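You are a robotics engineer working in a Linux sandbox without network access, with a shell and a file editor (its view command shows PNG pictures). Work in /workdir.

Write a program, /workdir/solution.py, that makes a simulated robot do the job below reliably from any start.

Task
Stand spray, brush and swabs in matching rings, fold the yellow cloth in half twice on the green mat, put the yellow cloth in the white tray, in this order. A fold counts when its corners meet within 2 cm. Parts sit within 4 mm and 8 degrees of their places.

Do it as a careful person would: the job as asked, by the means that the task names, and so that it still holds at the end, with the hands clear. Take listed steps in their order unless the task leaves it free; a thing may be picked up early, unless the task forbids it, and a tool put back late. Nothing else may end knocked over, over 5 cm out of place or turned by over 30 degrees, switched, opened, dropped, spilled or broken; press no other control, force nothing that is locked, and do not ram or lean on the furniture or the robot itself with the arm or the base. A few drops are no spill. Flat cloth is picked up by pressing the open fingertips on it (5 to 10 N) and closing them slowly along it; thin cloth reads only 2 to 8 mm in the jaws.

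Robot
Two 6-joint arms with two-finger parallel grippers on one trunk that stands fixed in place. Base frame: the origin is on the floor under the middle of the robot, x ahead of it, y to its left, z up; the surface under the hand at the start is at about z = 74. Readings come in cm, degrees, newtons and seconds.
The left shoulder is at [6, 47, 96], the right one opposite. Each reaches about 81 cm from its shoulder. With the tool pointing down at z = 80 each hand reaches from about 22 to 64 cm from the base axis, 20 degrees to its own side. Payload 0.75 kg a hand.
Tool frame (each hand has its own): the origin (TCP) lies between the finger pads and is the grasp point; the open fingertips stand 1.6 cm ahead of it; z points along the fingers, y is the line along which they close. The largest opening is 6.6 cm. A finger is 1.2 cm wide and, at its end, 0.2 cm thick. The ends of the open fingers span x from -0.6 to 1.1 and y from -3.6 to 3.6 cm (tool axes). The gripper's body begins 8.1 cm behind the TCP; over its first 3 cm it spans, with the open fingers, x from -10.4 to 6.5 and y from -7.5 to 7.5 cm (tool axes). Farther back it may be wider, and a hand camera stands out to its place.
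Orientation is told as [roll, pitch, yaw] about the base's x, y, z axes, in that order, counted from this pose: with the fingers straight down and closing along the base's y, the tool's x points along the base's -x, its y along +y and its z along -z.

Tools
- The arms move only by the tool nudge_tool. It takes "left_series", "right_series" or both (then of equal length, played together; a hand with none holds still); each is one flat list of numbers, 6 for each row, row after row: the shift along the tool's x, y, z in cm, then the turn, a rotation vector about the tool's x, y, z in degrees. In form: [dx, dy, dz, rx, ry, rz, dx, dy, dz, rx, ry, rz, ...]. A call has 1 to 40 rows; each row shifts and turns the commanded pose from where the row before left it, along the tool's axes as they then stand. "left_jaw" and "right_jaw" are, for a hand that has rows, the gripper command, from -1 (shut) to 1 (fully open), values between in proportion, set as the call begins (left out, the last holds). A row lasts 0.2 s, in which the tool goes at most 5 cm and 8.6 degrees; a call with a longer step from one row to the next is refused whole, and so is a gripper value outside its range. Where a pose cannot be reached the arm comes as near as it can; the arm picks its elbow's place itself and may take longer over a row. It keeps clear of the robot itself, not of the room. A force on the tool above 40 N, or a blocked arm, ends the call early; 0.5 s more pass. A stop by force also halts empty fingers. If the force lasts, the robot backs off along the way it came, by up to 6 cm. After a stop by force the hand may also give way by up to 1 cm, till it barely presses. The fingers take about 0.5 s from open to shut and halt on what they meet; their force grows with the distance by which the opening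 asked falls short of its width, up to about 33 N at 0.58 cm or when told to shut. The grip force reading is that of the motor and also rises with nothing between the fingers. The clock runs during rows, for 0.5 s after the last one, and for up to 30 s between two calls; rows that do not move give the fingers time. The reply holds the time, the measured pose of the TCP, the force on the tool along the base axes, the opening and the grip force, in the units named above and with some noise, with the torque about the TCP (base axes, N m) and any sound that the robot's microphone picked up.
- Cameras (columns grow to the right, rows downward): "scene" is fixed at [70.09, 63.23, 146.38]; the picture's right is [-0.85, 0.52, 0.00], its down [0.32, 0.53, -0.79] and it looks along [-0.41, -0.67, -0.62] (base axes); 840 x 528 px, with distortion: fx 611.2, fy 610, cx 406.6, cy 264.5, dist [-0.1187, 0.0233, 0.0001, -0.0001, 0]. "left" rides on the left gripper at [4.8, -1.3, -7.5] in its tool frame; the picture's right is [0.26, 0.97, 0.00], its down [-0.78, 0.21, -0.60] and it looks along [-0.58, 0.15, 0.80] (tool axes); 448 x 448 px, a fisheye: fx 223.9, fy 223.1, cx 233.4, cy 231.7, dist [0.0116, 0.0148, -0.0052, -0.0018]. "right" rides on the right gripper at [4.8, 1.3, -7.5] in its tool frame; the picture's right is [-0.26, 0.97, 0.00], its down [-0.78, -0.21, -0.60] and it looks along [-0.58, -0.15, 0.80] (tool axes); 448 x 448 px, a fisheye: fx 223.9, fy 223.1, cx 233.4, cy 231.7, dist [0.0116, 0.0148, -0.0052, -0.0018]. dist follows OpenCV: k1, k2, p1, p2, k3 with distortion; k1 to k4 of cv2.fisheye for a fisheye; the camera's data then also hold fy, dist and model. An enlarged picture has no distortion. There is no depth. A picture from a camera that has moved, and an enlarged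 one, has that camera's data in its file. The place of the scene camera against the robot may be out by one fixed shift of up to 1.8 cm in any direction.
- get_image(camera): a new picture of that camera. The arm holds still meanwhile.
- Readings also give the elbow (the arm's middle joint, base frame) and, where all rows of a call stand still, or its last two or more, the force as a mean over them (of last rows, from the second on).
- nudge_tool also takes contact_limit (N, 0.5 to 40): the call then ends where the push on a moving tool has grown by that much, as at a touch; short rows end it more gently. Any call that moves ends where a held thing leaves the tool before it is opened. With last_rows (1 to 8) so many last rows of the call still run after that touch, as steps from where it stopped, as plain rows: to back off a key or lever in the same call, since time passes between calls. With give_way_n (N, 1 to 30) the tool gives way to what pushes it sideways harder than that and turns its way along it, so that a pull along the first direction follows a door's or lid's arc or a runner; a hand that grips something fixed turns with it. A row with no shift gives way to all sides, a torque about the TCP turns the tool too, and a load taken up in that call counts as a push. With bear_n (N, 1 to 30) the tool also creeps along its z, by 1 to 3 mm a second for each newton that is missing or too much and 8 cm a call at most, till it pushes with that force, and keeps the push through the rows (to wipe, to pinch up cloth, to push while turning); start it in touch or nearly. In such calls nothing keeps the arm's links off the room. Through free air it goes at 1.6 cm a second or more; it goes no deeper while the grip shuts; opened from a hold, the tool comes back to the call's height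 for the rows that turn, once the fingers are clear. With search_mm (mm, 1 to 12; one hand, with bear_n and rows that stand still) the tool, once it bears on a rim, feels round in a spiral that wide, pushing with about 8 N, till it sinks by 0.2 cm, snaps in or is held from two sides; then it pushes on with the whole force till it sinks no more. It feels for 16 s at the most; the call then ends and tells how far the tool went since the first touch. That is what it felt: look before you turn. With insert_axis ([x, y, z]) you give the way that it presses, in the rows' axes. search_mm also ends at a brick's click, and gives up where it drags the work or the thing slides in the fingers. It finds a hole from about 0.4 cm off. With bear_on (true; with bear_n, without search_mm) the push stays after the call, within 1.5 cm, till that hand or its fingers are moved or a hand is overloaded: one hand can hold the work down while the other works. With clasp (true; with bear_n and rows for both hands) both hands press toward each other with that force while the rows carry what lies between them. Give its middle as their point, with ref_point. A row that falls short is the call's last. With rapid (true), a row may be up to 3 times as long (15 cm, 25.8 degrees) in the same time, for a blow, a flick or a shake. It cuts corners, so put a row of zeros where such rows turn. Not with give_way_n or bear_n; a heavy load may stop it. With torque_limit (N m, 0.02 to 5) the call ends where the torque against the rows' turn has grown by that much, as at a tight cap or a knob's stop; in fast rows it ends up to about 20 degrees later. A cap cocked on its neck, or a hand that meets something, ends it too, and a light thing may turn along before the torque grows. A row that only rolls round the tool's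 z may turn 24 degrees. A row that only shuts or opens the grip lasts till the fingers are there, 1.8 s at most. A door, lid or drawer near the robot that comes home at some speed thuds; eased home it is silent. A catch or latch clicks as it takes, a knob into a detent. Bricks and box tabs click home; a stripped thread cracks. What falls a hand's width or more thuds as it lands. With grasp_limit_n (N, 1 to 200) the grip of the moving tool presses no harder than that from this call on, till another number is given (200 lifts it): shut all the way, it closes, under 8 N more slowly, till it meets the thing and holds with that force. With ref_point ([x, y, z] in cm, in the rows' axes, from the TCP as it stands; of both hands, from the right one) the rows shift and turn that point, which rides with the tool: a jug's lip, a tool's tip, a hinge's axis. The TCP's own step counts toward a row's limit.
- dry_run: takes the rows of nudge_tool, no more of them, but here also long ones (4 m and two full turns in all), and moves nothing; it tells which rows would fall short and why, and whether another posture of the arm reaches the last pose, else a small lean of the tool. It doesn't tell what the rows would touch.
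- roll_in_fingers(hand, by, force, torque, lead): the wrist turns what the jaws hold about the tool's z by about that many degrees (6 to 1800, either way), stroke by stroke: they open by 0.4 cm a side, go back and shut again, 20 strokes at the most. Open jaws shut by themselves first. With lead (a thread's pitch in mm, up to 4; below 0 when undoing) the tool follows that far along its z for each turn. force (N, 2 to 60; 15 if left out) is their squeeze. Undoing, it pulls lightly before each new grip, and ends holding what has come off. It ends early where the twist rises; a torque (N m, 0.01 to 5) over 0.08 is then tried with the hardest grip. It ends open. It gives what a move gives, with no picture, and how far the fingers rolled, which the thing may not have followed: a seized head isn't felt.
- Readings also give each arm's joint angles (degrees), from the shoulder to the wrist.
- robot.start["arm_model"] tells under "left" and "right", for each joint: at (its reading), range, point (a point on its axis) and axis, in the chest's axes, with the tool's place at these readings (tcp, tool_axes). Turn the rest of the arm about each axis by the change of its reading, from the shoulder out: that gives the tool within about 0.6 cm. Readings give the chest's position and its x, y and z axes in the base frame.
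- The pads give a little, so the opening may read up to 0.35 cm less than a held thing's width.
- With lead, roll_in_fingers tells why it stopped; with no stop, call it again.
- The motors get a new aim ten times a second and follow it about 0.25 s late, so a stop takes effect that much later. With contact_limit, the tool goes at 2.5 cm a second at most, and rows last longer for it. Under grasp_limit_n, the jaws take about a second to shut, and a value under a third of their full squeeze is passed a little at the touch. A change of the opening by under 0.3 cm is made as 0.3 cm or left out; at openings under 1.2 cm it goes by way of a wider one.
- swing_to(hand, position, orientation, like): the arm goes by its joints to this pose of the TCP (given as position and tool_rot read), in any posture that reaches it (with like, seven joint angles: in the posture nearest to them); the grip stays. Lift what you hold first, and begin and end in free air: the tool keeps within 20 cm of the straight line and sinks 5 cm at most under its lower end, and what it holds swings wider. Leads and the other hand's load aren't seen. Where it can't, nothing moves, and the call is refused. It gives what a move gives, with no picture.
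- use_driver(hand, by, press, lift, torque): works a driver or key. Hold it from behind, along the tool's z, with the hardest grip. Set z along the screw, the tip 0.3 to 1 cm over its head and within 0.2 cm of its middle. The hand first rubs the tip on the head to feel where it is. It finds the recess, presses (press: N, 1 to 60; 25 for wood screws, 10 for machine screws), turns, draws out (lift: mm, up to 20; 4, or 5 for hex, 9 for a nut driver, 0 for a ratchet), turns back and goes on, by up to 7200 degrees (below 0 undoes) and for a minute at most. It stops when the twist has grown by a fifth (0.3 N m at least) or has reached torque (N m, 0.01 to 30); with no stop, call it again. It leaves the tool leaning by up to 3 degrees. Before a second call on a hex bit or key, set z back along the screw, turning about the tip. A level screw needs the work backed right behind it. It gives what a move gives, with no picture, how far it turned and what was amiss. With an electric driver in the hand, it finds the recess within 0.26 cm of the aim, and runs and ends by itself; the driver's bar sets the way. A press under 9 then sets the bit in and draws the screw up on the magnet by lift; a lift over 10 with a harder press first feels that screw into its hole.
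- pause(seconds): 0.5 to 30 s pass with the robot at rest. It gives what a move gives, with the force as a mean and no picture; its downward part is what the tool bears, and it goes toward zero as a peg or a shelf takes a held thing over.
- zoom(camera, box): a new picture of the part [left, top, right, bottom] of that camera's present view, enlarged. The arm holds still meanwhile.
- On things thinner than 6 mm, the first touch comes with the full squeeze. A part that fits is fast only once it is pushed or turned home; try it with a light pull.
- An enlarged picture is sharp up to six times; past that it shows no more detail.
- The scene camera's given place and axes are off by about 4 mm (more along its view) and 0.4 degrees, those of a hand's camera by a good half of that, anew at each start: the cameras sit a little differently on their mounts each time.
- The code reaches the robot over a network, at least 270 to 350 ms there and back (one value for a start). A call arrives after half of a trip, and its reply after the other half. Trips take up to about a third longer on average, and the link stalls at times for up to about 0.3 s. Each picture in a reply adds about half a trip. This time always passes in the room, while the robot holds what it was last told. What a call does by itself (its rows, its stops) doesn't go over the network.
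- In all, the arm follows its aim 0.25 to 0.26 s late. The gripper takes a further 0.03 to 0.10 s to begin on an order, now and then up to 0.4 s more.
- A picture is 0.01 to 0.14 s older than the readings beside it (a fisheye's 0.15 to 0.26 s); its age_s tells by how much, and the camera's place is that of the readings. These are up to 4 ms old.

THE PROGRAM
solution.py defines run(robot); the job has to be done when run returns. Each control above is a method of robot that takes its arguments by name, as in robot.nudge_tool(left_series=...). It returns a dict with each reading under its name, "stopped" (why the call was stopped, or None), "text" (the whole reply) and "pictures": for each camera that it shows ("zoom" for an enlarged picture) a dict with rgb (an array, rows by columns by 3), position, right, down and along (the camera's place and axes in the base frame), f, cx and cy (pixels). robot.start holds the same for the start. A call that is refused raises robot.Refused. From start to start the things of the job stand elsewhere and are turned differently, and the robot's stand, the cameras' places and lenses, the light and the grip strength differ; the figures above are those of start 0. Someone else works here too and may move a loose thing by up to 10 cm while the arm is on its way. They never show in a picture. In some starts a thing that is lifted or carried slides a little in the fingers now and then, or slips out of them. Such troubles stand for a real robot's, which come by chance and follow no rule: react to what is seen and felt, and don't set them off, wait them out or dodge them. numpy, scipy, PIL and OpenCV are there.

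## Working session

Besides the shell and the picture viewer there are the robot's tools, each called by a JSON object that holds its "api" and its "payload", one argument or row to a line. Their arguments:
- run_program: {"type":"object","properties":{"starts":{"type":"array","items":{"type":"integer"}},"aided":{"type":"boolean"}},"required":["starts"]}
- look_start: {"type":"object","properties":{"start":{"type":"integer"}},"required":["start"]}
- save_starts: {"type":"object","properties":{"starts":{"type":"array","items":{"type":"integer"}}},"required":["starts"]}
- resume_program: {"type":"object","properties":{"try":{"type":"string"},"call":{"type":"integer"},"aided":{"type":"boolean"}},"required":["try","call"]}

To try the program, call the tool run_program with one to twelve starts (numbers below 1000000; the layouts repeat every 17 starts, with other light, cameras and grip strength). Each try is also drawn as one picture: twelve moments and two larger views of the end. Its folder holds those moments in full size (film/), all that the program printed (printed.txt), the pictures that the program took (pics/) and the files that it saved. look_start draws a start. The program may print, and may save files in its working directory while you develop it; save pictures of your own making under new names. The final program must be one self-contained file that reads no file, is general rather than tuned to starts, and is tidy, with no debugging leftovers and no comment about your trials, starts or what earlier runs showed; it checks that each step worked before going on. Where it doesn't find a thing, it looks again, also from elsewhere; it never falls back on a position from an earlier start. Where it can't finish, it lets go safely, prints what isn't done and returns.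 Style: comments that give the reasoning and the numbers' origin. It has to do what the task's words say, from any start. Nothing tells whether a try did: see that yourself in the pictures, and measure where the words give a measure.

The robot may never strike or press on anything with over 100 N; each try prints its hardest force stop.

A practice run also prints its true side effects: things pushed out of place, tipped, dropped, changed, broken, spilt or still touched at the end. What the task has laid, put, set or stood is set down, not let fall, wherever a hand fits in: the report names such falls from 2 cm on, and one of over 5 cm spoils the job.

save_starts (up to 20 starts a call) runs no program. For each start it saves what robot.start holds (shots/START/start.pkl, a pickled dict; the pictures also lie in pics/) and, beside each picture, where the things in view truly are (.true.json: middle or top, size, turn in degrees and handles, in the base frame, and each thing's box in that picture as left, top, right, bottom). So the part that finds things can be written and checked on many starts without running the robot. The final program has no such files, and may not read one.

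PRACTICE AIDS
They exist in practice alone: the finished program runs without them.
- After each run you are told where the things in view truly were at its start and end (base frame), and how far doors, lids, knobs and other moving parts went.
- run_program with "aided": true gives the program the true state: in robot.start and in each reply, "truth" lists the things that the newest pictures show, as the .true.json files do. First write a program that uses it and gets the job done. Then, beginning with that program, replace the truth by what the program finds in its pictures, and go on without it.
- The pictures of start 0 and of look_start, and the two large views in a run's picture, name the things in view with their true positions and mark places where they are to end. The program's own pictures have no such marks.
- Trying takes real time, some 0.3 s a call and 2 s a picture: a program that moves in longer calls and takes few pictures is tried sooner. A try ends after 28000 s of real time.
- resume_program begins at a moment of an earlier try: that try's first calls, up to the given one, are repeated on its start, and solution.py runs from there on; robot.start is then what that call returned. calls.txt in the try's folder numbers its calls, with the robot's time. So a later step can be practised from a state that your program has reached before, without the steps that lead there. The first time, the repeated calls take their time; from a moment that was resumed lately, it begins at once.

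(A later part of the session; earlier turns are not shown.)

View /tmp/m.png

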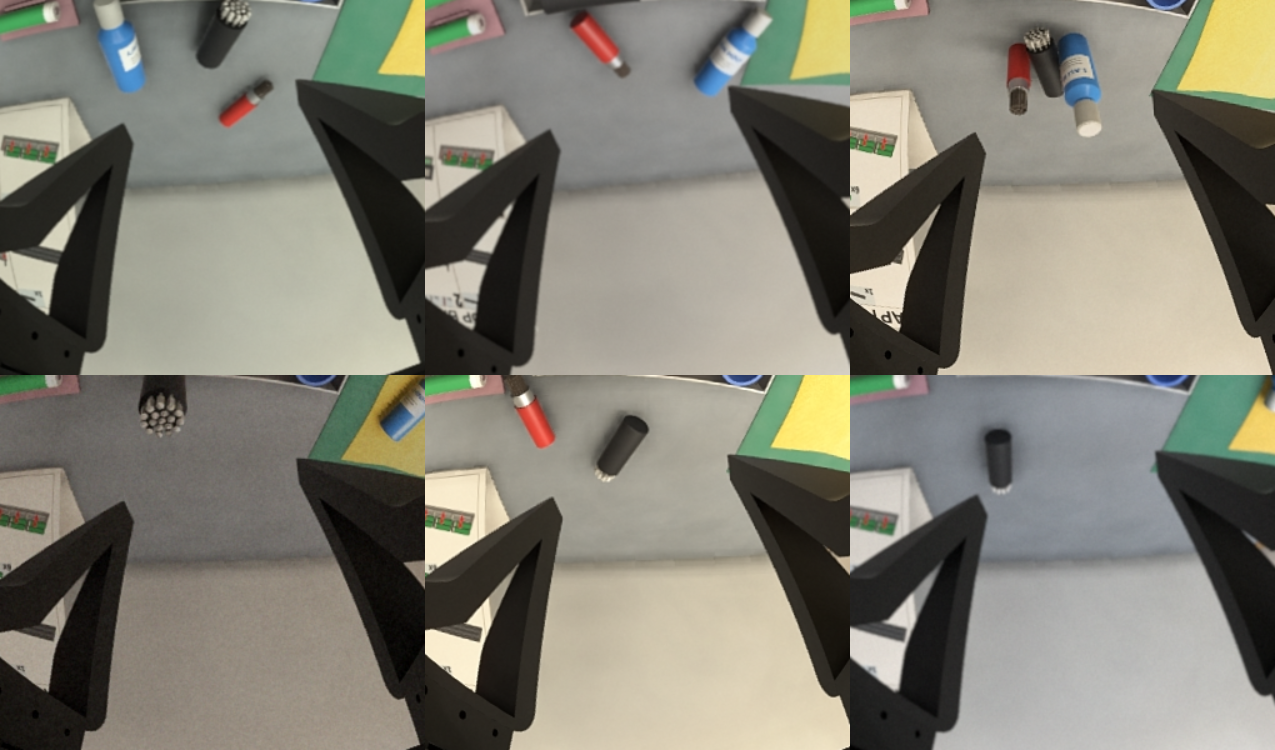

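```bash
cd /workdir/src; wc -l *.py; cat b.sh; cat mk.sh; cat a_base.py
```

```text
   170 a_base.py
   257 b_rig.py
   110 c_mat.py
   294 d_solids.py
    61 dbg.py
   158 e_bench.py
   284 f_items.py
   313 g_cloth.py
   385 h_fold.py
   191 x_all.py
    24 x_drop.py
    29 x_even.py
    23 x_look.py
    29 x_nip.py
    35 x_shear.py
   156 x_swing.py
    29 x_tmp.py
    16 x_undo.py
    13 z_cloth.py
    12 z_items.py
    31 z_main.py
  2620 total
#!/bin/bash
cd /workdir/src; ./mk.sh b_rig.py c_mat.py d_solids.py e_bench.py f_items.py g_cloth.py h_fold.py z_main.py; python3 -c "import ast;ast.parse(open('/workdir/solution.py').read());print('ok')"; python3 -m pyflakes ../solution.py 2>&1 | head
#!/bin/bash
cd /workdir/src; cat a_base.py dbg.py "$@" > ../solution.py; python3 -m py_compile ../solution.py && date
import copy
import re
from itertools import product

import cv2
import numpy as np
from scipy.spatial import cKDTree
from scipy.spatial.transform import Rotation

# Lengths are in cm and angles in degrees throughout. A pose is a pair (point, 3 x 3 axes).
UP = np.array([0.0, 0.0, 1.0])
FINGERS_DOWN = np.diag([-1.0, 1.0, -1.0])   # the tool's axes at roll = pitch = yaw = 0
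TABLE = 74.0                                # the world's heights are counted from the table top
MAT_TOP, MAT_SIZE = TABLE + 0.2, 41.6       # measured on the mat


class Trouble(Exception):
    """A step could not be finished; the message says which."""


# ---------------------------------------------------------------- geometry

def unit(v):
    return v / (np.linalg.norm(v, axis=-1, keepdims=True) + 1e-12)


def length(v):
    return np.linalg.norm(v, axis=-1)


def turn(vector):
    return Rotation.from_rotvec(vector, degrees=True).as_matrix()


def turn_vector(matrix):
    return Rotation.from_matrix(matrix).as_rotvec(degrees=True)


def turn_between(a, b):
    """The shortest turn that takes direction a to direction b."""
    return turn(unit(np.cross(a, b)) * np.degrees(np.arccos(np.clip(unit(a) @ unit(b), -1, 1))))


def across(axis, toward):
    """The direction square to an axis that lies nearest to another direction."""
    return unit(toward - (toward @ axis) * axis)


def heading(angle):
    return np.array([np.cos(np.radians(angle)), np.sin(np.radians(angle)), 0.0])


def bearing(v):
    return np.degrees(np.arctan2(v[1], v[0]))


def wrap(angle):
    return (angle + 180) % 360 - 180


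def at_height(point, z):
    return np.array([point[0], point[1], z], float)


def tool_axes(yaw, lean=0.0, toward=None):
    """Fingers down, turned by yaw, their tips then leant toward a bearing (the yaw if none is given)."""
    toward = yaw if toward is None else toward
    return turn(heading(toward - 90) * lean) @ turn(UP * yaw) @ FINGERS_DOWN


def blend(a, b, share):
    """The pose that lies a share of the way from pose a to pose b."""
    return a[0] + share * (b[0] - a[0]), turn(share * turn_vector(b[1] @ a[1].T)) @ a[1]


# ---------------------------------------------------------------- cameras

class View:
    """A picture with its camera model. `blocked` marks pixels that show the camera's own hand."""

    def __init__(self, picture):
        self.rgb = picture["rgb"]
        self.eye = np.array(picture["position"], float)
        axes = np.array([picture["right"], picture["down"], picture["along"]], float).T
        self.axes = Rotation.from_matrix(axes).as_matrix()
        self.f = np.array([picture["f"], picture.get("fy", picture["f"])], float)
        self.centre = np.array([picture["cx"], picture["cy"]], float)
        self.fisheye = picture.get("model") == "fisheye"
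        self.dist = np.array(picture.get("dist", [0.0] * 5), float)
        self.size = np.array(self.rgb.shape[1::-1])
        self.blocked = np.zeros(self.rgb.shape[:2], np.uint8)
        self.smooth = cv2.GaussianBlur(self.rgb.astype(np.float32), (0, 0), 0.7)

    def moved(self, shift, rotation, about):
        view = copy.copy(self)
        view.eye = about + rotation @ (self.eye - about) + shift
        view.axes = rotation @ self.axes
        return view

    def _stretch(self, r):
        """The lens model's radial factor (OpenCV's; the tangential terms are under 0.1 px)."""
        k, r2 = self.dist, r * r
        if self.fisheye:
            return 1 + r2 * (k[0] + r2 * (k[1] + r2 * (k[2] + r2 * k[3])))
        return 1 + r2 * (k[0] + r2 * k[1])

    def project(self, points):
        local = (np.asarray(points) - self.eye) @ self.axes
        side = length(local[..., :2]) + 1e-9
        angle = np.arctan2(side, local[..., 2])
        # Angles far outside the field of view are capped, where the lens polynomial would fold back.
        r = np.minimum(angle, 1.6) if self.fisheye else np.tan(np.minimum(angle, 1.0))
        return local[..., :2] * (r * self._stretch(r) / side)[..., None] * self.f + self.centre

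    def rays(self, pixels):
        xy = (np.asarray(pixels, float) - self.centre) / self.f
        r = seen = length(xy) + 1e-9
        for _ in range(8):
            r = seen / self._stretch(r)
        angle = r if self.fisheye else np.arctan(r)
        local = np.concatenate([xy * (np.sin(angle) / seen)[..., None], np.cos(angle)[..., None]], -1)
        return local @ self.axes.T

    def on_level(self, pixels, z):
        rays = self.rays(pixels)
        return self.eye + rays * ((z - self.eye[2]) / np.minimum(rays[..., 2], -1e-3))[..., None]

    def sample(self, image, pixels):
        """Bilinear samples of an image, of this picture's size, at pixels of any shape."""
        flat = np.asarray(pixels, np.float32).reshape(-1, 2)
        # remap wants a map of under 32767 pixels a side, so the list is folded into rows.
        rows = np.resize(flat, (len(flat) // 256 + 1, 256, 2)) if len(flat) else np.zeros((1, 256, 2), np.float32)
        values = cv2.remap(np.asarray(image, np.float32), rows[..., 0], rows[..., 1], cv2.INTER_LINEAR)
        return values.reshape(rows.shape[0] * 256, -1)[:len(flat)].reshape(pixels.shape[:-1] + image.shape[2:])

    def shows(self, points):
        pixels = self.project(points)
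        inside = ((pixels > 3) & (pixels < self.size - 4)).all(-1)
        column, row = np.moveaxis(np.clip(pixels, 0, self.size - 1).astype(int), -1, 0)
        return inside & (self.blocked[row, column] == 0)

    def block(self, points, margin=0):
        """Mark the convex hull of some points as hidden, on a copy of the mask."""
        hull = cv2.convexHull(np.clip(self.project(points), -3000, 3000).astype(np.int32))
        self.blocked = cv2.fillConvexPoly(self.blocked.copy(), hull, 1)
        if margin:
            cv2.polylines(self.blocked, [hull], True, 1, 2 * int(margin))

    def colours(self, points):
        """The colours seen at some points, with the grain smoothed."""
        return self.sample(self.smooth, self.project(points))


def hsv(rgb):
    values = np.asarray(rgb, np.float32).reshape(-1, 1, 3) / 255
    return np.moveaxis((cv2.cvtColor(values, cv2.COLOR_RGB2HSV) if len(values) else values).reshape(rgb.shape), -1, 0)


def is_green(rgb):
    """The mat has hue 137 to 162 and saturation 0.3 to 0.45; the table's saturation is under 0.18."""
    hue, saturation, value = hsv(rgb)
    return (hue > 115) & (hue < 180) & (saturation > 0.22) & (value > 0.22)


def is_yellow(rgb):
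    """The cloth has hue 42 to 61 and saturation 0.45 to 0.76; wood lies under hue 38."""
    hue, saturation, value = hsv(rgb)
    return (hue > 38) & (hue < 75) & (saturation > 0.3) & (value > 0.4)
```

```bash
cd /workdir/src; cat dbg.py; cat b_rig.py
```

```text
import os as _os, re as _re, pickle as _pickle
from PIL import Image as _Image
np.set_printoptions(precision=2, suppress=True, linewidth=200)
_m = _re.findall(r'start(\d+)', _os.getcwd())
START = int(_m[0]) if _m else -1
VAR = START // 17
class _Log:
    def __init__(s): s.f = open('out.txt', 'w') if _m else None; s.calls = []; s.n = 0; s.pics = []; s.truth = {}; s.clock = 0; s.ims = []
    def wrap(s, robot):
        log = s
        class W:
            def __getattr__(w, k):
                a = getattr(robot, k)
                if k in ('start', 'Refused'): return a
                def f(**kw):
                    r = a(**kw); log.n += 1; log.clock = r.get('clock', log.clock); log.see(r); return r
                return f
        s.see(robot.start); return W()
    def see(s, r):
        for t in r.get('truth') or []: s.truth[t['name'] + ('_top' if 'top' in t else '')] = t
    def call(s, rig, aims, reply, options):
        s.calls.append(dict(n=s.n, opt=dict(options), stopped=reply['stopped'], clock=reply['clock'], **{h.name: dict(aim=h.aim, read=h.read, joints=reply[h.name + '_joint angles'], slack=h.slack, moved=h in aims, gap=h.opening, F=reply[h.name + '_wrist_force']) for h in rig.hands}))
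        extra = [l for l in reply['text'].split('\n') if l and not _re.match('(clock|left_|right_|chest|left joints|right joints|truth)', l)]
        extra = [l for l in extra if "stops so far" not in l]
        if extra or reply["stopped"]: P('   text:', reply['stopped'], extra)
    def picture(s, rig, hand, view):
        s.pics.append(dict(n=s.n, cam=hand.name if hand else 'scene', off=(hand.shift, hand.rotation, hand.read[0]) if hand else rig.scene_error, pose=hand.pose if hand else None, gap=hand.opening if hand else None))
    drawing = False
    def edges(s, view, points, seen, good, first):
        if first: s.e = []
        s.e.append((view, points, seen, good))
    def draw(s, H):
        s.cov = np.linalg.inv(H)
        if not s.drawing: return
        last = s.e[-len(s.e) // 7:]
        for view in {id(e[0]): e[0] for e in last}.values():
            U = np.concatenate([view.project(e[1]) for e in last if e[0] is view]); S = np.concatenate([e[2] for e in last if e[0] is view]); G = np.concatenate([e[3] for e in last if e[0] is view])
            if not S.any(): continue
            a = np.maximum(U[S].min(0) - 15, 0).astype(int); b = np.minimum(U[S].max(0) + 15, view.size).astype(int); z = 300 / max(b - a)
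            m = cv2.resize(view.rgb[a[1]:b[1], a[0]:b[0]], None, fx=z, fy=z, interpolation=cv2.INTER_CUBIC)
            for u, sn, g in zip(U, S, G): cv2.circle(m, tuple(((u - a + .5) * z).astype(int).tolist()), 1, (0, 255, 0) if g else (255, 0, 255) if sn else (255, 255, 0), -1)
            s.k = getattr(s, 'k', 0) + 1; cv2.putText(m, str(s.n), (2, 12), 0, .45, (255, 255, 0)); s.image(m, '%03d' % s.k)
    def keep(s, tag, *views, **extra):
        if _m: _pickle.dump(dict(views=[{k: v for k, v in w.__dict__.items() if k != 'smooth'} for w in views], truth=s.truth.get('yellow cloth'), **extra), open(f'keep_{s.n:03d}_{tag}.pkl', 'wb'))
    def save(s):
        _pickle.dump(dict(calls=s.calls, pics=s.pics), open('log.pkl', 'wb'))
    def image(s, m, tag=''):
        if _m: _Image.fromarray(m).save(f'dbg_{s.n:03d}_{tag}.png')
        else: s.ims.append(m)
LOG = _Log()
def P(*a): print(f'#{LOG.n} t={LOG.clock:.0f}', *a, file=LOG.f, flush=True)
def SHOW(tag, *hands):
    for h in hands:
        p, R = h.pose; P(tag, h.name[0], p, Rotation.from_matrix(R @ FINGERS_DOWN).as_euler('xyz', degrees=True).round(1), 'gap', h.opening, 'lag', h.aim[0] - h.read[0], 'F', LOG.calls[-1][h.name]['F'])
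def TRUE(name):
    t = LOG.truth.get(name); return None if t is None else (t.get('own_corners') or (t.get('centre'), t.get('tilt')))

def SHOWMISS(poses):
    P('  miss', *[x for h, p in poses.items() for x in (h.name[0], p[0] - h.pose[0], turn_vector(p[1] @ h.pose[1].T).round(1))])
NAMES = dict(spray='screen spray', brush='dust brush', swabs='swab tube')

# ---------------------------------------------------------------- the robot

FULL_OPENING = 6.6
TIP = 1.6            # the fingertips stand this far ahead of the TCP
# Friction lets each joint rest anywhere within so many degrees of its aim (measured with small steps).
DEAD_BAND = np.array([0.14, 1.05, 0.42, 0.12, 0.23, 0.12])
# How far the joints' zero marks (degrees) and the arm's base (cm) may be off, and how well one look places the hand.
OFFSET_SPREAD = np.array([1, 1, 1, 3, 3, 3, 0.5, 0.5, 0.5])
LOOK_SPREAD = np.repeat([0.25, 0.7], 3)
SAG = 0.033          # degrees that the shoulder hangs lower for each further cm of reach (measured)


def finger_corners(opening, side):
    """Corners of one finger in the tool frame: a wedge that widens from its tip to 5.2 by 2.7 cm."""
    levels = ((TIP, 0.6, 0.0, 0.3), (-3.5, 2.7, 0.0, 2.7), (-8.1, 2.3, 0.0, 2.7))
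    return np.array([[x, side * (opening / 2 + y), z]
                     for z, half, *faces in levels for x in (-half, half) for y in faces])


class Hand:
    """One hand: its readings, its arm's geometry, and how far it truly lies from where it is read.

    Most of that error comes from the joints' zero marks, which are off by a few degrees. These offsets are
    learnt from what the hand's camera sees. The rest is kept as it is from one look to the next.
    """

    def __init__(self, name, start):
        self.name = name
        self.side = 1 if name == "left" else -1
        model = start["arm_model"][name]
        chain = np.array([model["point"][k] for k in (1, 3, 5)] + [model["tcp"]], float)
        self.shoulder = start["chest position"] + chain[0] @ start["chest axes"]
        self.upper_arm, self.forearm, self.wrist_to_tcp = length(np.diff(chain, axis=0))
        self.offsets, self.rest = np.zeros(9), np.zeros(6)   # of six joints and the arm's base; a shift and a turn
        self.knowledge, self.evidence = np.diag(OFFSET_SPREAD ** -2), np.zeros(9)   # their normal equations
        self.slack = np.zeros(6)   # where each joint's aim lies in its dead band
        self.first_posture = list(start[name + "_joint angles"])
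        self.note(start)
        self.anchor()

    def note(self, reply):
        angles = Rotation.from_euler("xyz", reply[self.name + "_tool_rot"], degrees=True)
        self.read = np.array(reply[self.name + "_position"], float), angles.as_matrix() @ FINGERS_DOWN
        self.opening = reply[self.name + "_finger_gap"]
        self.correct()

    def influence(self, read):
        return np.c_[self.jacobian(read), np.eye(6, 3)]

    def error(self, read):
        """The shift, and the turn about the TCP, from a read pose to the true one."""
        error = self.influence(read) @ self.offsets + self.rest
        return error[:3], turn(error[3:])

    def correct(self, shift=np.zeros(3), rotation=np.eye(3), learn=False):
        """Move the true pose. With `learn`, all of it has been measured, and it tells about the joints."""
        influence, known = self.influence(self.read), self.error(self.read)
        self.shift, self.rotation = known[0] + shift, rotation @ known[1]
        self.pose = self.read[0] + self.shift, self.rotation @ self.read[1]
        error = np.r_[self.shift, turn_vector(self.rotation)]
        if learn:
            weighted = influence.T / LOOK_SPREAD ** 2
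            self.knowledge, self.evidence = self.knowledge + weighted @ influence, self.evidence + weighted @ error
            self.offsets = np.linalg.solve(self.knowledge, self.evidence)
        self.rest = error - influence @ self.offsets

    def as_read(self, pose):
        shift, rotation = self.shift, self.rotation
        for _ in range(2):
            shift, rotation = self.error((pose[0] - shift, rotation.T @ pose[1]))
        return pose[0] - shift, rotation.T @ pose[1]

    def elbow_and_wrist(self, read):
        wrist = read[0] - self.wrist_to_tcp * read[1][:, 2]
        span = wrist - self.shoulder
        along = (length(span) + (self.upper_arm ** 2 - self.forearm ** 2) / length(span)) / 2
        rise = np.sqrt(max(self.upper_arm ** 2 - along ** 2, 4.0))
        return self.shoulder + along * unit(span) + rise * across(unit(span), UP), wrist

    def spans(self, elbow, wrist, spare):
        """Whether the arm has so many cm of its length left. The shoulder's range ends 8.8 degrees above level."""
        return (length(wrist - self.shoulder) < self.upper_arm + self.forearm - spare
                and unit(elbow - self.shoulder)[2] > np.sin(np.radians(10)))

    def within_reach(self, pose, pivot=np.zeros(3)):
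        """A pose, leant about a point of the tool away from the shoulder as far as reach asks for."""
        point, hinge = pose[0] + pose[1] @ pivot, heading(bearing(pose[0] - self.shoulder) - 90)
        for lean in range(60):
            axes = turn(hinge * lean) @ pose[1]
            leant = point - axes @ pivot, axes
            if self.spans(*self.elbow_and_wrist(self.as_read(leant)), 2.0):
                break
        return leant

    def reaches(self, pose):
        """Whether the arm takes a pose with something to spare at each of its limits."""
        read = self.as_read(pose)
        elbow, wrist = self.elbow_and_wrist(read)
        _, closing, fingers = read[1].T
        # The last joint's turn, counted on from that of an upright tool so that it doesn't wrap round.
        upright, hinge = wrap(bearing(wrist - self.shoulder) - bearing(closing) + 90), np.cross(wrist - elbow, fingers)
        roll = upright + wrap(np.degrees(np.arctan2(np.cross(hinge, closing) @ fingers, hinge @ closing)) - upright)
        # That joint ends at 175 degrees. A wrist that is straight, or bent the other way, spins the forearm.
        return (self.spans(elbow, wrist, 1.2) and abs(roll) < 169
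                and unit(wrist - elbow) @ fingers < np.cos(np.radians(20))
                and unit(hinge) @ unit(np.cross(UP, wrist - self.shoulder)) > np.cos(np.radians(120)))

    def jacobian(self, read):
        """How the tool shifts and turns for one degree of each of the six joints."""
        elbow, wrist = self.elbow_and_wrist(read)
        hinge, forearm, tool = unit(np.cross(UP, wrist - self.shoulder)), unit(wrist - elbow), read[1][:, 2]
        axes = np.array([UP, hinge, hinge, forearm, unit(np.cross(forearm, tool)), tool])
        pivots = np.array([self.shoulder, self.shoulder, elbow, wrist, wrist, wrist])
        return np.c_[np.radians(np.cross(axes, read[0] - pivots)), axes].T

    def joint_steps(self, start, end):
        """The joints' steps between two near poses (damped, for a stretched arm)."""
        jacobian = self.jacobian(end)
        step = np.r_[end[0] - start[0], turn_vector(end[1] @ start[1].T)]
        return np.linalg.solve(jacobian.T @ jacobian + 1e-4 * np.eye(6), jacobian.T @ step)

    def aim_for(self, read):
        """The command under which the arm, with its present slack, rests at a pose."""
        lag = self.slack.copy()
        lag[1] -= SAG * (length((read[0] - self.shoulder)[:2]) - 30)
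        step = self.jacobian(read) @ lag
        return read[0] + step[:3], turn(step[3:]) @ read[1]

    def lead(self, start, end):
        """The command for a short step: each joint that has to move is aimed across its dead band first."""
        # The factor lets a step of a tenth of the band ask for all of it, yet ignores the readings' noise.
        self.slack = np.clip(self.slack + 20 * self.joint_steps(start, end), -DEAD_BAND, DEAD_BAND)
        return self.aim_for(end)

    def anchor(self):
        """Count further steps from where the hand has got to."""
        self.goal, self.aim = self.read, self.aim_for(self.read)


def steps_between(starts, ends, step, angle):
    """Several hands' moves, cut into as many equal steps as the longest needs."""
    count = max(max(length(b[0] - a[0]) / step, length(turn_vector(b[1] @ a[1].T)) / angle, 1)
                for a, b in zip(starts, ends))
    count = int(np.ceil(count))
    return [[blend(a, b, (k + 1) / count) for a, b in zip(starts, ends)] for k in range(count)]


class Rig:
    """The robot's controls, in true poses."""

    def __init__(self, robot):
        self.robot = robot
        self.left, self.right = self.hands = Hand("left", robot.start), Hand("right", robot.start)
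        self.scene_error = np.zeros(3), np.eye(3)

    def play(self, hands, stages, jaws=None, hold=0, **options):
        """Lead the commanded poses through stages (one pose a hand). Returns why it was stopped, or None."""
        aims = [[hand.aim for hand in hands]]
        for stage in stages:
            aims += steps_between(aims[-1], stage, 4.9, 8.4)   # the limits of a row
        aims += aims[-1:] * hold
        rows = np.array([[np.r_[(b[0] - a[0]) @ a[1], turn_vector(a[1].T @ b[1])] for a, b in zip(*pair)]
                         for pair in zip(aims, aims[1:])]).round(4)
        for hand, opening in (jaws or {}).items():
            options[hand.name + "_jaw"] = float(np.clip(2 * opening / FULL_OPENING - 1, -1, 1))
        for first in range(0, len(rows), 40):
            series = {hand.name + "_series": rows[first:first + 40, k].ravel().tolist() for k, hand in enumerate(hands)}
            reply = self.robot.nudge_tool(**series, **options)
            for hand in self.hands:
                hand.note(reply)
            # A row that is out of reach is the call's last, and a stop makes the measured pose the commanded one.
            short = re.search(r"as far as the arm can: row (\d+)", reply["text"])
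            for hand, aim in zip(hands, aims[min(first + (int(short[1]) if short else 40), len(rows))]):
                hand.aim = aim
                if reply["stopped"]:
                    hand.goal, hand.aim, hand.slack = hand.read, hand.read, np.zeros(6)
            LOG.call(self, hands, reply, options)  # dbg
            if short or reply["stopped"]:
                break
        return reply["stopped"]

    def move(self, paths, step=3.0, pressing=False, **options):
        """Take hands through lists of true poses, `step` cm to a row of 0.2 s.

        With `pressing`, what a hand falls short is kept as a push, and the next move goes on from the goal.
        """
        hands = list(paths)
        last, stages = [hand.goal for hand in hands], []
        for poses in zip(*paths.values()):
            for reads in steps_between(last, [hand.as_read(pose) for hand, pose in zip(hands, poses)], step, 6.5):
                stages.append([hand.lead(a, b) for hand, a, b in zip(hands, last, reads)])
                last = reads
        for hand, goal in zip(hands, last):
            hand.goal = goal
        stopped = self.play(hands, stages, **options)
        if not (pressing or stopped):
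            for hand in hands:
                hand.anchor()
        return stopped

    def stay(self, hands, rows, **options):
        return self.play(hands, [[hand.aim for hand in hands]], hold=rows - 1, **options)

    def push(self, shifts, rows, **options):
        """Shift the commands of hands that touch something, so that they keep their push."""
        self.play(list(shifts), [[(hand.aim[0] + shift * (k + 1) / rows, hand.aim[1]) for hand, shift in shifts.items()]
                                 for k in range(rows)], **options)

    def ease(self, hands):
        """Take a push back without moving."""
        for hand in hands:
            hand.goal = hand.read
        self.move({hand: [hand.pose] for hand in hands}, hold=1)

    def unwind(self, hand, pose):
        """Go to a pose by the joints, into the posture of the start: for an arm that has run into its limits."""
        point, axes = hand.as_read(pose)
        angles = Rotation.from_matrix(axes @ FINGERS_DOWN).as_euler("xyz", degrees=True)
        hand.note(self.robot.swing_to(hand=hand.name, position=point.tolist(), orientation=angles.tolist(),
                                      like=hand.first_posture))
        hand.goal, hand.aim, hand.slack = hand.read, hand.read, np.zeros(6)

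    def look(self, hand=None, box=None):
        """A picture from a hand's camera or the scene camera, whole or enlarged, in its true place."""
        camera = hand.name if hand else "scene"
        if box is None:
            view = View(self.robot.get_image(camera=camera)["pictures"][camera])
        else:
            view = View(self.robot.zoom(camera=camera, box=box)["pictures"]["zoom"])
        LOG.picture(self, hand, view)  # dbg
        if hand is None:
            return view.moved(*self.scene_error, view.eye)
        view = view.moved(hand.shift, hand.rotation, hand.read[0])
        point, axes = hand.pose
        for side in (1, -1):
            corners = finger_corners(hand.opening, side)
            # Points along all chords, since a fisheye bends the finger's edges.
            chords = corners[:, None, None] + np.linspace(0, 1, 5)[:, None] * (corners - corners[:, None])[:, :, None]
            chords = chords.reshape(-1, 3)
            view.block(point + chords[chords[:, 2] > -6] @ axes.T, margin=0.02 * view.f[0])
        if view.fisheye:
            pixels = np.dstack(np.meshgrid(*map(np.arange, view.size)))
            # The lens shows 61 degrees to each side, and the gripper's body fills what looks backward.
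            rays = view.rays(pixels)
            view.blocked |= (rays @ view.axes[:, 2] < np.cos(np.radians(61))) | (rays @ axes[:, 2] < 0.1)
        return view

    def enlarge(self, hand, whole, points, margin):
        """An enlarged picture of some points, with a margin in cm; `whole` is the camera's present view."""
        pixels = whole.project(points)
        middle = (pixels.min(0) + pixels.max(0)) / 2
        half = np.ptp(pixels, axis=0) / 2 + margin * whole.f / length(np.mean(points, 0) - whole.eye)
        half = whole.size * np.clip((half / whole.size).max(), 1 / 12, 1 / 3)   # sharp up to six times
        middle = np.clip(middle, half, whole.size - half)
        return self.look(hand, [int(x) for x in np.r_[middle - half, middle + half]])
```

```bash
cd /workdir/src; cat c_mat.py d_solids.py
```

```text
# ---------------------------------------------------------------- the mat as a landmark

def border(view, matches, weights):
    """The border of one colour's area to a fraction of a pixel: pixels, outward normals, colours within and beyond.

    The weights on red, green and blue make a measure that is high on that colour and low on its neighbours.
    """
    area = matches(cv2.GaussianBlur(view.rgb, (0, 0), 1.0)).astype(np.uint8)
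    area = cv2.morphologyEx(area, cv2.MORPH_OPEN, np.ones((3, 3), np.uint8))
    contours = [c[:, 0] for c in cv2.findContours(area, cv2.RETR_LIST, cv2.CHAIN_APPROX_NONE)[0] if len(c) > 30]
    pixels = np.concatenate(contours + [np.zeros((1, 2))])[::2]
    soft = cv2.GaussianBlur(area.astype(np.float32), (0, 0), 2)
    normals = -unit(view.sample(np.dstack([cv2.Sobel(soft, -1, 1, 0), cv2.Sobel(soft, -1, 0, 1)]), pixels))
    steps = np.linspace(-2.5, 3.5, 13)
    profile = view.sample(view.smooth, pixels[:, None] + steps[:, None] * normals[:, None])
    # The edge lies where the measure has fallen half way: the area under its normalised profile.
    chroma = profile @ weights
    high, low = chroma[:, :2].mean(1), chroma[:, -2:].mean(1)
    share = np.clip((chroma - low[:, None]) / np.maximum(high - low, 1)[:, None], 0, 1)
    offset = steps[0] + (share[:, 1:] + share[:, :-1]).sum(1) * (steps[1] - steps[0]) / 2
    keep = (high - low > 0.55 * high) & ((pixels > 5) & (pixels < view.size - 6)).all(1)
    return ((pixels + offset[:, None] * normals)[keep], normals[keep],
            profile[keep, :2].mean(1), profile[keep, -2:].mean(1))


def mat_border(view):
    """Where the green meets the grey table. A darker neighbour is a finger or an arm in front of the mat."""
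    pixels, normals, within, beyond = border(view, is_green, np.array([-1.0, 1.0, 0.0]))
    keep = (beyond.max(1) > 0.7 * within.max(1)) & (hsv(beyond)[1] < 0.25)
    return pixels[keep], normals[keep]


def on_level(view, pixels, normals, z):
    """Border pixels and their normals, laid on a level."""
    points = view.on_level(pixels, z)
    return points, unit(np.cross(UP, view.on_level(pixels + normals[:, ::-1] * [-1, 1], z) - points))


class Mat:
    def __init__(self, middle, yaw):
        self.middle, self.yaw = at_height(middle, MAT_TOP), yaw

    def outline(self):
        steps = np.arange(-MAT_SIZE / 2, MAT_SIZE / 2, 0.1)[:, None]
        normals = [heading(self.yaw + 90 * k) for k in range(4)]
        points = [self.middle + n * MAT_SIZE / 2 + steps * np.cross(UP, n) for n in normals]
        return np.concatenate(points), np.repeat(normals, len(steps), 0)

    def holds(self, points, margin=0.0):
        local = (points - self.middle) @ turn(UP * self.yaw)
        return np.abs(local[..., :2]).max(-1) < MAT_SIZE / 2 + margin


def find_mat(view):
    """The square of the mat's size on which most of the green border lies, or None."""
    points, normals = on_level(view, *mat_border(view), MAT_TOP)
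    near = length(points[:, :2]) < 110   # no farther than the arms could work
    points, normals = points[near], normals[near]
    best, most = None, 60
    for yaw in np.arange(-45, 45, 0.5):
        middle, support = np.zeros(3), []
        for axis in (heading(yaw), heading(yaw + 90)):
            facing = normals @ axis
            votes = (points @ axis - np.sign(facing) * MAT_SIZE / 2)[np.abs(facing) > 0.95]
            if len(votes) < 15:
                break
            # Opposite edges may disagree by 1 cm, as the camera's given height is off by up to 2 cm.
            apart = np.abs(votes[:, None] - votes)
            agree = votes[apart[np.argmax((apart < 1.5).sum(1))] < 1.5]
            middle += axis * agree.mean()
            support.append(np.exp(-(apart / 0.3) ** 2).sum() ** 0.5)
        if len(support) == 2 and sum(support) > most:
            best, most = Mat(middle, yaw), sum(support)
    return best


def register(view, mat, about, spread):
    """The shift and turn (about a point) that lay the mat's border in a view on its known outline.

    spread: how far the camera may be off, in cm and degrees. Also returns the number of points that fit.
    """
    pixels, normals = mat_border(view)
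    rays, outward = view.rays(pixels), view.rays(pixels + normals)
    rays, outward = rays[rays[:, 2] < -0.15], outward[rays[:, 2] < -0.15]
    if len(rays) < 30:
        return np.zeros(3), np.eye(3), 0
    points, lines = mat.outline()
    tree, prior, error = cKDTree(points), np.diag(np.repeat(spread, 3) ** -2.0), np.zeros(6)
    # Each round trusts only points within so many pixels of their line: wide first, then narrow.
    for scale in (25, 15, 10, 6, 4, 2.5, 1.5, 1, 1, 1):
        rotation = turn(error[3:])
        arm = rotation @ (view.eye - about)
        eye, ray, beside = about + arm + error[:3], rays @ rotation.T, outward @ rotation.T
        slant = np.maximum(-ray[:, 2], 0.03)
        apart, nearest = tree.query(eye + ray * ((eye[2] - MAT_TOP) / slant)[:, None])
        sight, normal = points[nearest] - eye, lines[nearest]
        # The miss is the ray's angle to the plane through the eye and the outline's tangent.
        plane = unit(np.cross(np.cross(UP, normal), sight))
        plane *= np.sign((plane * normal).sum(1))[:, None]
        distance = length(sight)[:, None]
        miss = (plane * ray).sum(1) * view.f[0]
        slopes = view.f[0] * np.c_[plane / distance, np.radians(np.cross(ray, plane) + np.cross(arm, plane) / distance)]
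        same_side = (unit(beside - ray) * plane).sum(1) > 0.7
        close = apart < 3 * scale * distance[:, 0] / view.f[0] / slant + 0.1
        weights = same_side * close / (1 + (miss / scale) ** 2) ** 2
        weighted = slopes.T * weights / (2 * scale) ** 2
        error -= np.linalg.solve(weighted @ slopes + prior, weighted @ miss + prior @ error)
    return error[:3], turn(error[3:]), int((weights > 0.25).sum())


# ---------------------------------------------------------------- round things and their rings

class Item:
    """A round thing that goes into the ring of its colour. All sizes are measured on the things."""

    def __init__(self, name, colour, radius, body, crown, height, grip, slot, telltale):
        self.name, self.colour = name, colour
        self.radius, self.body = radius, body       # the coloured cylinder
        self.crown, self.height = crown, height     # radius and top of the cap, bristles or swab heads
        self.grip = grip                            # where the fingers take it, from its foot
        self.slot = slot                            # its ring's place, left of the middle ring
        self.telltale = telltale                    # colour and height of a part that shows well over the ring
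        self.bore, self.rim = radius + 0.075, radius + 0.405

    def outline(self, foot, axis, eye):
        """The edges of the coloured cylinder: (colour, points, outward normals)."""
        edge = limb(foot, axis, self.radius, eye)
        bevel = 0.15
        foot_seen = (eye - foot) @ axis < 0
        span = (edge, 360 - edge) if foot_seen else (-edge, edge)
        points, normals = arc(foot + axis * bevel, axis, self.radius - bevel, eye, *span, 18)
        return [(self.colour, *flanks(foot, axis, self.radius, 0.3, self.body - 0.3, eye, 16)),
                (self.colour, points + bevel * normals, normals)]

    def outline_over_ring(self, foot, eye):
        return [(self.colour, *flanks(foot, UP, self.radius, RING_HEIGHT + 0.6, self.body - 0.2, eye, 12))]

    def ring_outline(self, foot, eye, filled=False):
        """The ring against the tray, and its lit top face against its shaded walls."""
        edge, top = limb(foot, UP, self.rim, eye), foot + UP * RING_HEIGHT
        near = [(self.colour, *flanks(foot, UP, self.rim, 0.3, RING_HEIGHT - 0.3, eye, 7)),
                (self.colour, *arc(foot, UP, self.rim, eye, -edge, edge, 16)),
                ("white", *arc(top, UP, self.rim, eye, -edge, edge, 16))]
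        if filled:
            return near + self.outline_over_ring(foot, eye)
        bore, outward = arc(top, UP, self.bore, eye, 0, 350, 36)
        return near + [(self.colour, *arc(top, UP, self.rim, eye, edge, 360 - edge, 16)), ("white", bore, -outward)]

    def surface(self, foot, axis):
        return np.r_[tube(foot, axis, self.radius, 0, self.body), tube(foot, axis, self.crown, self.body, self.height)]


# The grip leaves the fingertips over the ring when the thing is home, and lies over its centre of mass.
ITEMS = (Item("spray", "blue", 1.6, 7.8, 1.0, 11.2, 6.0, 6.6, ("blue", 7.2)),
         Item("brush", "red", 1.1, 5.3, 0.95, 8.5, 4.9, 0.0, ("black", 7.7)),
         Item("swabs", "black", 1.4, 6.7, 1.25, 8.0, 5.2, -6.2, ("black", 5.8)))
RING_HEIGHT = 3.0
TRAY_FLOOR, TRAY_RIM = TABLE + 0.4, TABLE + 2.4
TRAY_SIZE, WALL, WELL_SIZE = np.array([25.9, 20.6]), 0.33, 19.9
# From the tray's middle, along it and to its left: the middle ring, and the middle of the well for the cloth.
RING_FROM_MIDDLE, WELL_FROM_MIDDLE = np.array([10.1, -0.2, 0]), np.array([-2.7, 0, 0])


def limb(foot, axis, radius, eye):
    """The angle, from the side that faces the eye, at which a cylinder turns out of sight."""
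    return np.degrees(np.arccos(min(radius / length(np.cross(eye - foot, axis)), 0.99)))


def spokes(axis, first, angles):
    angles = np.radians(angles)[:, None]
    return np.cos(angles) * first + np.sin(angles) * np.cross(axis, first)


def arc(middle, axis, radius, eye, start, end, count):
    """Points of a circle, with the outward normals of the planes in which the eye sees it there."""
    radial = spokes(axis, across(axis, eye - middle), np.linspace(start, end, count))
    points = middle + radius * radial
    normals = unit(np.cross(np.cross(axis, radial), points - eye))
    return points, normals * np.sign((normals * radial).sum(1))[:, None]


def flanks(foot, axis, radius, low, high, eye, count):
    edge = limb(foot, axis, radius, eye)
    normals = np.repeat(spokes(axis, across(axis, eye - foot), [-edge, edge]), count, 0)
    return foot + radius * normals + np.tile(np.linspace(low, high, count), 2)[:, None] * axis, normals


def tube(foot, axis, radius, low, high):
    radial = spokes(axis, across(axis, np.array([0.48, 0.6, 0.64])), np.arange(0, 360, 30))
    levels = np.linspace(low, high, int((high - low) / 0.7) + 2)
    return (foot + radius * radial + levels[:, None, None] * axis).reshape(-1, 3)


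# Weights on red, green and blue that make the step from a grey ground to each colour about 1, once it is
# divided by the brightness. "white" is for a lit face beside a shaded one.
TINTS = {"blue": np.array([-3.0, 0, 3.0]), "red": np.array([2.2, -2.2, 0]), "black": -np.ones(3), "white": np.ones(3)}


def brightness(colours):
    return colours.sum(-1) + 40   # the 40 keeps the grain of dark pixels down


def tint(colours, colour):
    return -np.log(brightness(colours)) if colour == "black" else colours @ TINTS[colour] / brightness(colours)


def contrast(views, outline):
    """How well an outline that may be 3 mm off parts its colour from the ground: 0 to about 1."""
    total, count = 0.0, 10.0   # an outline that is hardly seen gets no high mark
    for view in views:
        for colour, points, normals in outline(view.eye):
            if colour != "white":
                inside, outside = view.colours(points - 0.35 * normals), view.colours(points + 0.35 * normals)
                step = tint(inside, colour) - tint(outside, colour)
                seen = view.shows(points + 0.35 * normals)
                total += np.clip(step / 0.5, -0.5, 1)[seen].sum()
                count += seen.sum()
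    return total / count


def coloured(views, colour, points):
    """Which points show a colour in some view."""
    found = np.zeros(points.shape[:-1], bool)
    for view in views:
        colours = view.colours(points)
        if colour == "black":   # no hue to go by: it is what is much darker than most of the picture
            match = brightness(colours) < 0.58 * np.median(brightness(view.smooth[view.blocked == 0]))
        else:
            match = tint(colours, colour) > 0.5
        found |= match & view.shows(points)
    return found


def table_grid(middle, half, step):
    steps = np.arange(-half, half + 1e-6, step)
    return at_height(middle, TABLE) + np.stack(np.meshgrid(steps, steps, [0.0]), -1).reshape(-1, 3)


def nearest_edges(view, colour, points, normals, reach):
    """How far along its normal each point's edge lies, whether there is one, and the picture's grain in cm."""
    pixel = length(points - view.eye).mean() / view.f[0]
    half, span = max(1.2 * pixel, reach / 8), max(reach, 2.5 * pixel)
    offsets = np.linspace(-span, span, 25)
    inside, outside = (view.colours(points[:, None] + (offsets + side * half)[:, None] * normals[:, None])
                       for side in (-1, 1))
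    # From afar only a step toward the right colour counts. Close by, any sharp step does: gloss washes
    # the colour out at a cylinder's sides, and a thing in its ring has the same colour on both.
    steps = (inside - outside) @ TINTS[colour] if reach > 0.2 else 2.5 * length(inside - outside)
    steps /= brightness(inside.mean(1))[:, None]
    peak = np.argmax(steps * (1 - 0.35 * (offsets / span) ** 2), 1)
    height = steps[np.arange(len(points)), peak]
    mass = np.clip(steps - 0.6 * height[:, None], 0, None) + 1e-9
    mass *= np.abs(offsets - offsets[peak][:, None]) < 1.5 * half
    return mass @ offsets / mass.sum(1), (height > 0.1) & (peak > 0) & (peak < 24), pixel


def fit_edges(views, outline, spread, reach=1.0):
    """Least squares fit of outline(x, view) to the edges in some views, from x = 0 give or take `spread`.

    Returns x and the share of the visible outline that then lies on an edge.
    """
    x, prior = np.zeros(len(spread)), np.diag(np.array(spread, float) ** -2)
    for limit in np.r_[np.geomspace(reach, 0.15, 5), 0.1, 0.1]:
        slopes, misses, weights, fits = [], [], [], []
        for view in views:
            varied = [outline(x + 1e-3 * step, view) for step in np.eye(len(x))]
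            for part, (colour, points, normals) in enumerate(outline(x, view)):
                miss, found, pixel = nearest_edges(view, colour, points, normals, limit)
                seen = view.shows(points)
                noise = np.hypot(0.8 * pixel, 0.015)
                scale = max(limit / 4, noise)
                slopes.append(np.stack([((other[part][1] - points) * normals).sum(1) / 1e-3 for other in varied], 1))
                misses.append(miss)
                weights.append((found & seen) / (1 + (miss / scale) ** 2) ** 2 / noise ** 2)
                fits.append((found & (np.abs(miss) < 1.5 * scale))[seen])
                LOG.edges(view, points, seen, found & (np.abs(miss) < 1.5 * scale), limit == reach and part == 0 and view is views[0])  # dbg
        slopes, misses, weights, fits = map(np.concatenate, (slopes, misses, weights, fits))
        x = x + np.linalg.solve(slopes.T * weights @ slopes + prior, slopes.T @ (weights * misses) - prior @ x)
    LOG.draw(slopes.T * weights @ slopes + prior)  # dbg
    return x, fits.sum() / max(len(fits), 20)


def fit_item(views, item, foot, axis, spread, lean, reach=1.0):
    """An item's foot and axis near a guess, and how well they fit. It leans about the place of the grip."""
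    first = across(axis, np.array([0.48, 0.6, 0.64]))
    sideways = np.array([first, np.cross(axis, first)])

    def place(x):
        leant = unit(axis + np.radians(x[3:]) @ sideways)
        return foot + x[:3] + item.grip * (axis - leant), leant

    x, fit = fit_edges(views, lambda x, view: item.outline(*place(x), view.eye), [*spread, lean, lean], reach)
    return *place(x), fit


class Tray:
    """The tray, placed by the foot of its middle ring and the bearing from its well to its rings."""

    def __init__(self, foot, yaw, filled):
        self.foot, self.yaw, self.filled = foot, yaw, filled   # filled: the items that stand in it
        self.middle = foot - turn(UP * yaw) @ RING_FROM_MIDDLE
        self.well = self.middle + turn(UP * yaw) @ WELL_FROM_MIDDLE

    def ring(self, item):
        return self.foot + heading(self.yaw + 90) * item.slot

    def holds(self, points, margin=0.0):
        local = (points - self.middle) @ turn(UP * self.yaw)
        return (np.abs(local[..., :2]) < TRAY_SIZE / 2 + margin).all(-1)

    def solids(self):
        return ([tube(self.ring(item), UP, item.rim, 2, RING_HEIGHT) for item in ITEMS]
                + [item.surface(self.ring(item), UP) for item in self.filled])

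    def walls(self):
        """Both edges of the walls' tops, which are lit even where the rings stand in deep shade."""
        (long, wide), points, normals = (TRAY_SIZE - WALL) / 2, [], []
        divider = WELL_FROM_MIDDLE[0] + (WELL_SIZE + WALL) / 2
        for angle, distance, half in ((0, long, wide), (0, divider, wide), (180, long, wide),
                                      (90, wide, long), (270, wide, long)):
            normal = heading(self.yaw + angle)
            line = np.outer(np.linspace(1 - half, half - 1, 14), np.cross(UP, normal))
            for side in (1, -1):
                points.append(at_height(self.middle, TRAY_RIM) + normal * (distance + side * WALL / 2) + line)
                normals.append(np.tile(normal * side, (14, 1)))
        return "white", np.concatenate(points), np.concatenate(normals)

    def outline(self, eye):
        return [part for item in ITEMS for part in item.ring_outline(self.ring(item), eye, item in self.filled)]

    def fitted(self, view, about, tilt):
        """The tray as a hand's camera shows it near this guess, and how well it fits.

        It lies flat on the table, so what it seems to float or slant is the hand's own error: the shift and
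        turn about a point that take this error out are returned too. `tilt` is the first guess of that turn.
        """
        def varied(x):
            tray = Tray(self.foot + [x[0], x[1], 0], self.yaw + x[2], self.filled)
            return tray, UP * x[3], turn([*(tilt + x[4:]), 0])

        def outline(x, view):
            tray, shift, rotation = varied(x)
            return [(colour, about + (points - about - shift) @ rotation, normals)
                    for colour, points, normals in tray.outline(view.eye) + [tray.walls()]]

        x, fit = fit_edges([view], outline, [1.0, 1.0, 4.0, 0.4, 1.5, 1.5], 1.0)
        return *varied(x), fit


def find_tray(views, grid, filled):
    """The tray from its blue and its red ring, which nothing else matches as a pair; or None."""
    def best_rings(item):
        feet = grid + UP * (TRAY_FLOOR - TABLE)
        wall = tube(np.zeros(3), UP, (item.bore + item.rim) / 2, RING_HEIGHT, RING_HEIGHT)[:12]
        feet = feet[coloured(views, item.colour, feet + UP * 2.2)]
        feet = feet[coloured(views, item.colour, feet[:, None] + wall).mean(1) > 0.4]
        marks = [contrast(views, lambda eye: item.ring_outline(foot, eye, item in filled)) for foot in feet]
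        return feet[np.argsort(marks)[::-1][:25]]

    blue, red = ITEMS[:2]
    reds, blues = best_rings(red), best_rings(blue)
    trays = [Tray(r, bearing(b - r) - 90, filled) for r in reds for b in blues
             if abs(length(b - r) - blue.slot) < 0.4]
    marks = [contrast(views, tray.outline) for tray in trays]
    P('tray marks', len(reds), len(blues), len(trays), np.max(marks, initial=0))  # dbg
    return trays[np.argmax(marks)] if trays and max(marks) > 0.3 else None


def find_standing(views, item, grid):
    """The best place on the grid for an upright item; None if nothing there looks like it."""
    feet = grid[coloured(views, item.colour, grid + UP * 1.5)]
    feet = feet[coloured(views, item.colour, feet[:, None] + np.outer([0.3, 3.0, item.body - 0.6], UP)).sum(1) >= 2]
    marks = [contrast(views, lambda eye: item.outline(foot, UP, eye)) for foot in feet]
    return feet[np.argmax(marks)] if marks and max(marks) > 0.3 else None


# ---------------------------------------------------------------- room for the gripper

# Lower and upper corners in the tool frame: the fingers' rail, the wrist, and the housing and the
# camera that stand out on either side (the camera is taken on both sides of the middle).
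GRIPPER_BOXES = np.array([[[-3.2, -7.7, -12.0], [3.2, 7.7, -8.1]], [[-4.0, -4.0, -24.0], [4.0, 4.0, -12.0]],
                          [[-10.8, -2.6, -14.0], [-3.0, 2.6, -8.1]], [[3.0, -2.8, -10.0], [6.5, 2.8, -6.5]]])


def clearance(pose, opening, points):
    """The least distance from the gripper to some points."""
    local = (points - pose[0]) @ pose[1]
    x, y, z = np.abs(local[:, 0]), np.abs(local[:, 1]) - opening / 2, local[:, 2]
    # The wedge of finger_corners, and the bulge on its back near the root.
    half_width, thickness = np.interp(z, [-3.5, TIP], [2.7, 0.6]), np.interp(z, [-5, -3.5, TIP], [4.0, 2.7, 0.3])
    beyond = np.c_[x - half_width, np.maximum(-y, y - thickness), np.maximum(z - TIP, -8.1 - z)]
    boxes = np.maximum(GRIPPER_BOXES[:, :1] - local, local - GRIPPER_BOXES[:, 1:])
    outside = np.concatenate([beyond[None], boxes])
    return (length(np.maximum(outside, 0)) + np.minimum(outside.max(-1), 0)).min()


def backed(pose, distance):
    return pose[0] - distance * pose[1][:, 2], pose[1]


def raised(pose, height):
    return pose[0] + UP * height, pose[1]
```

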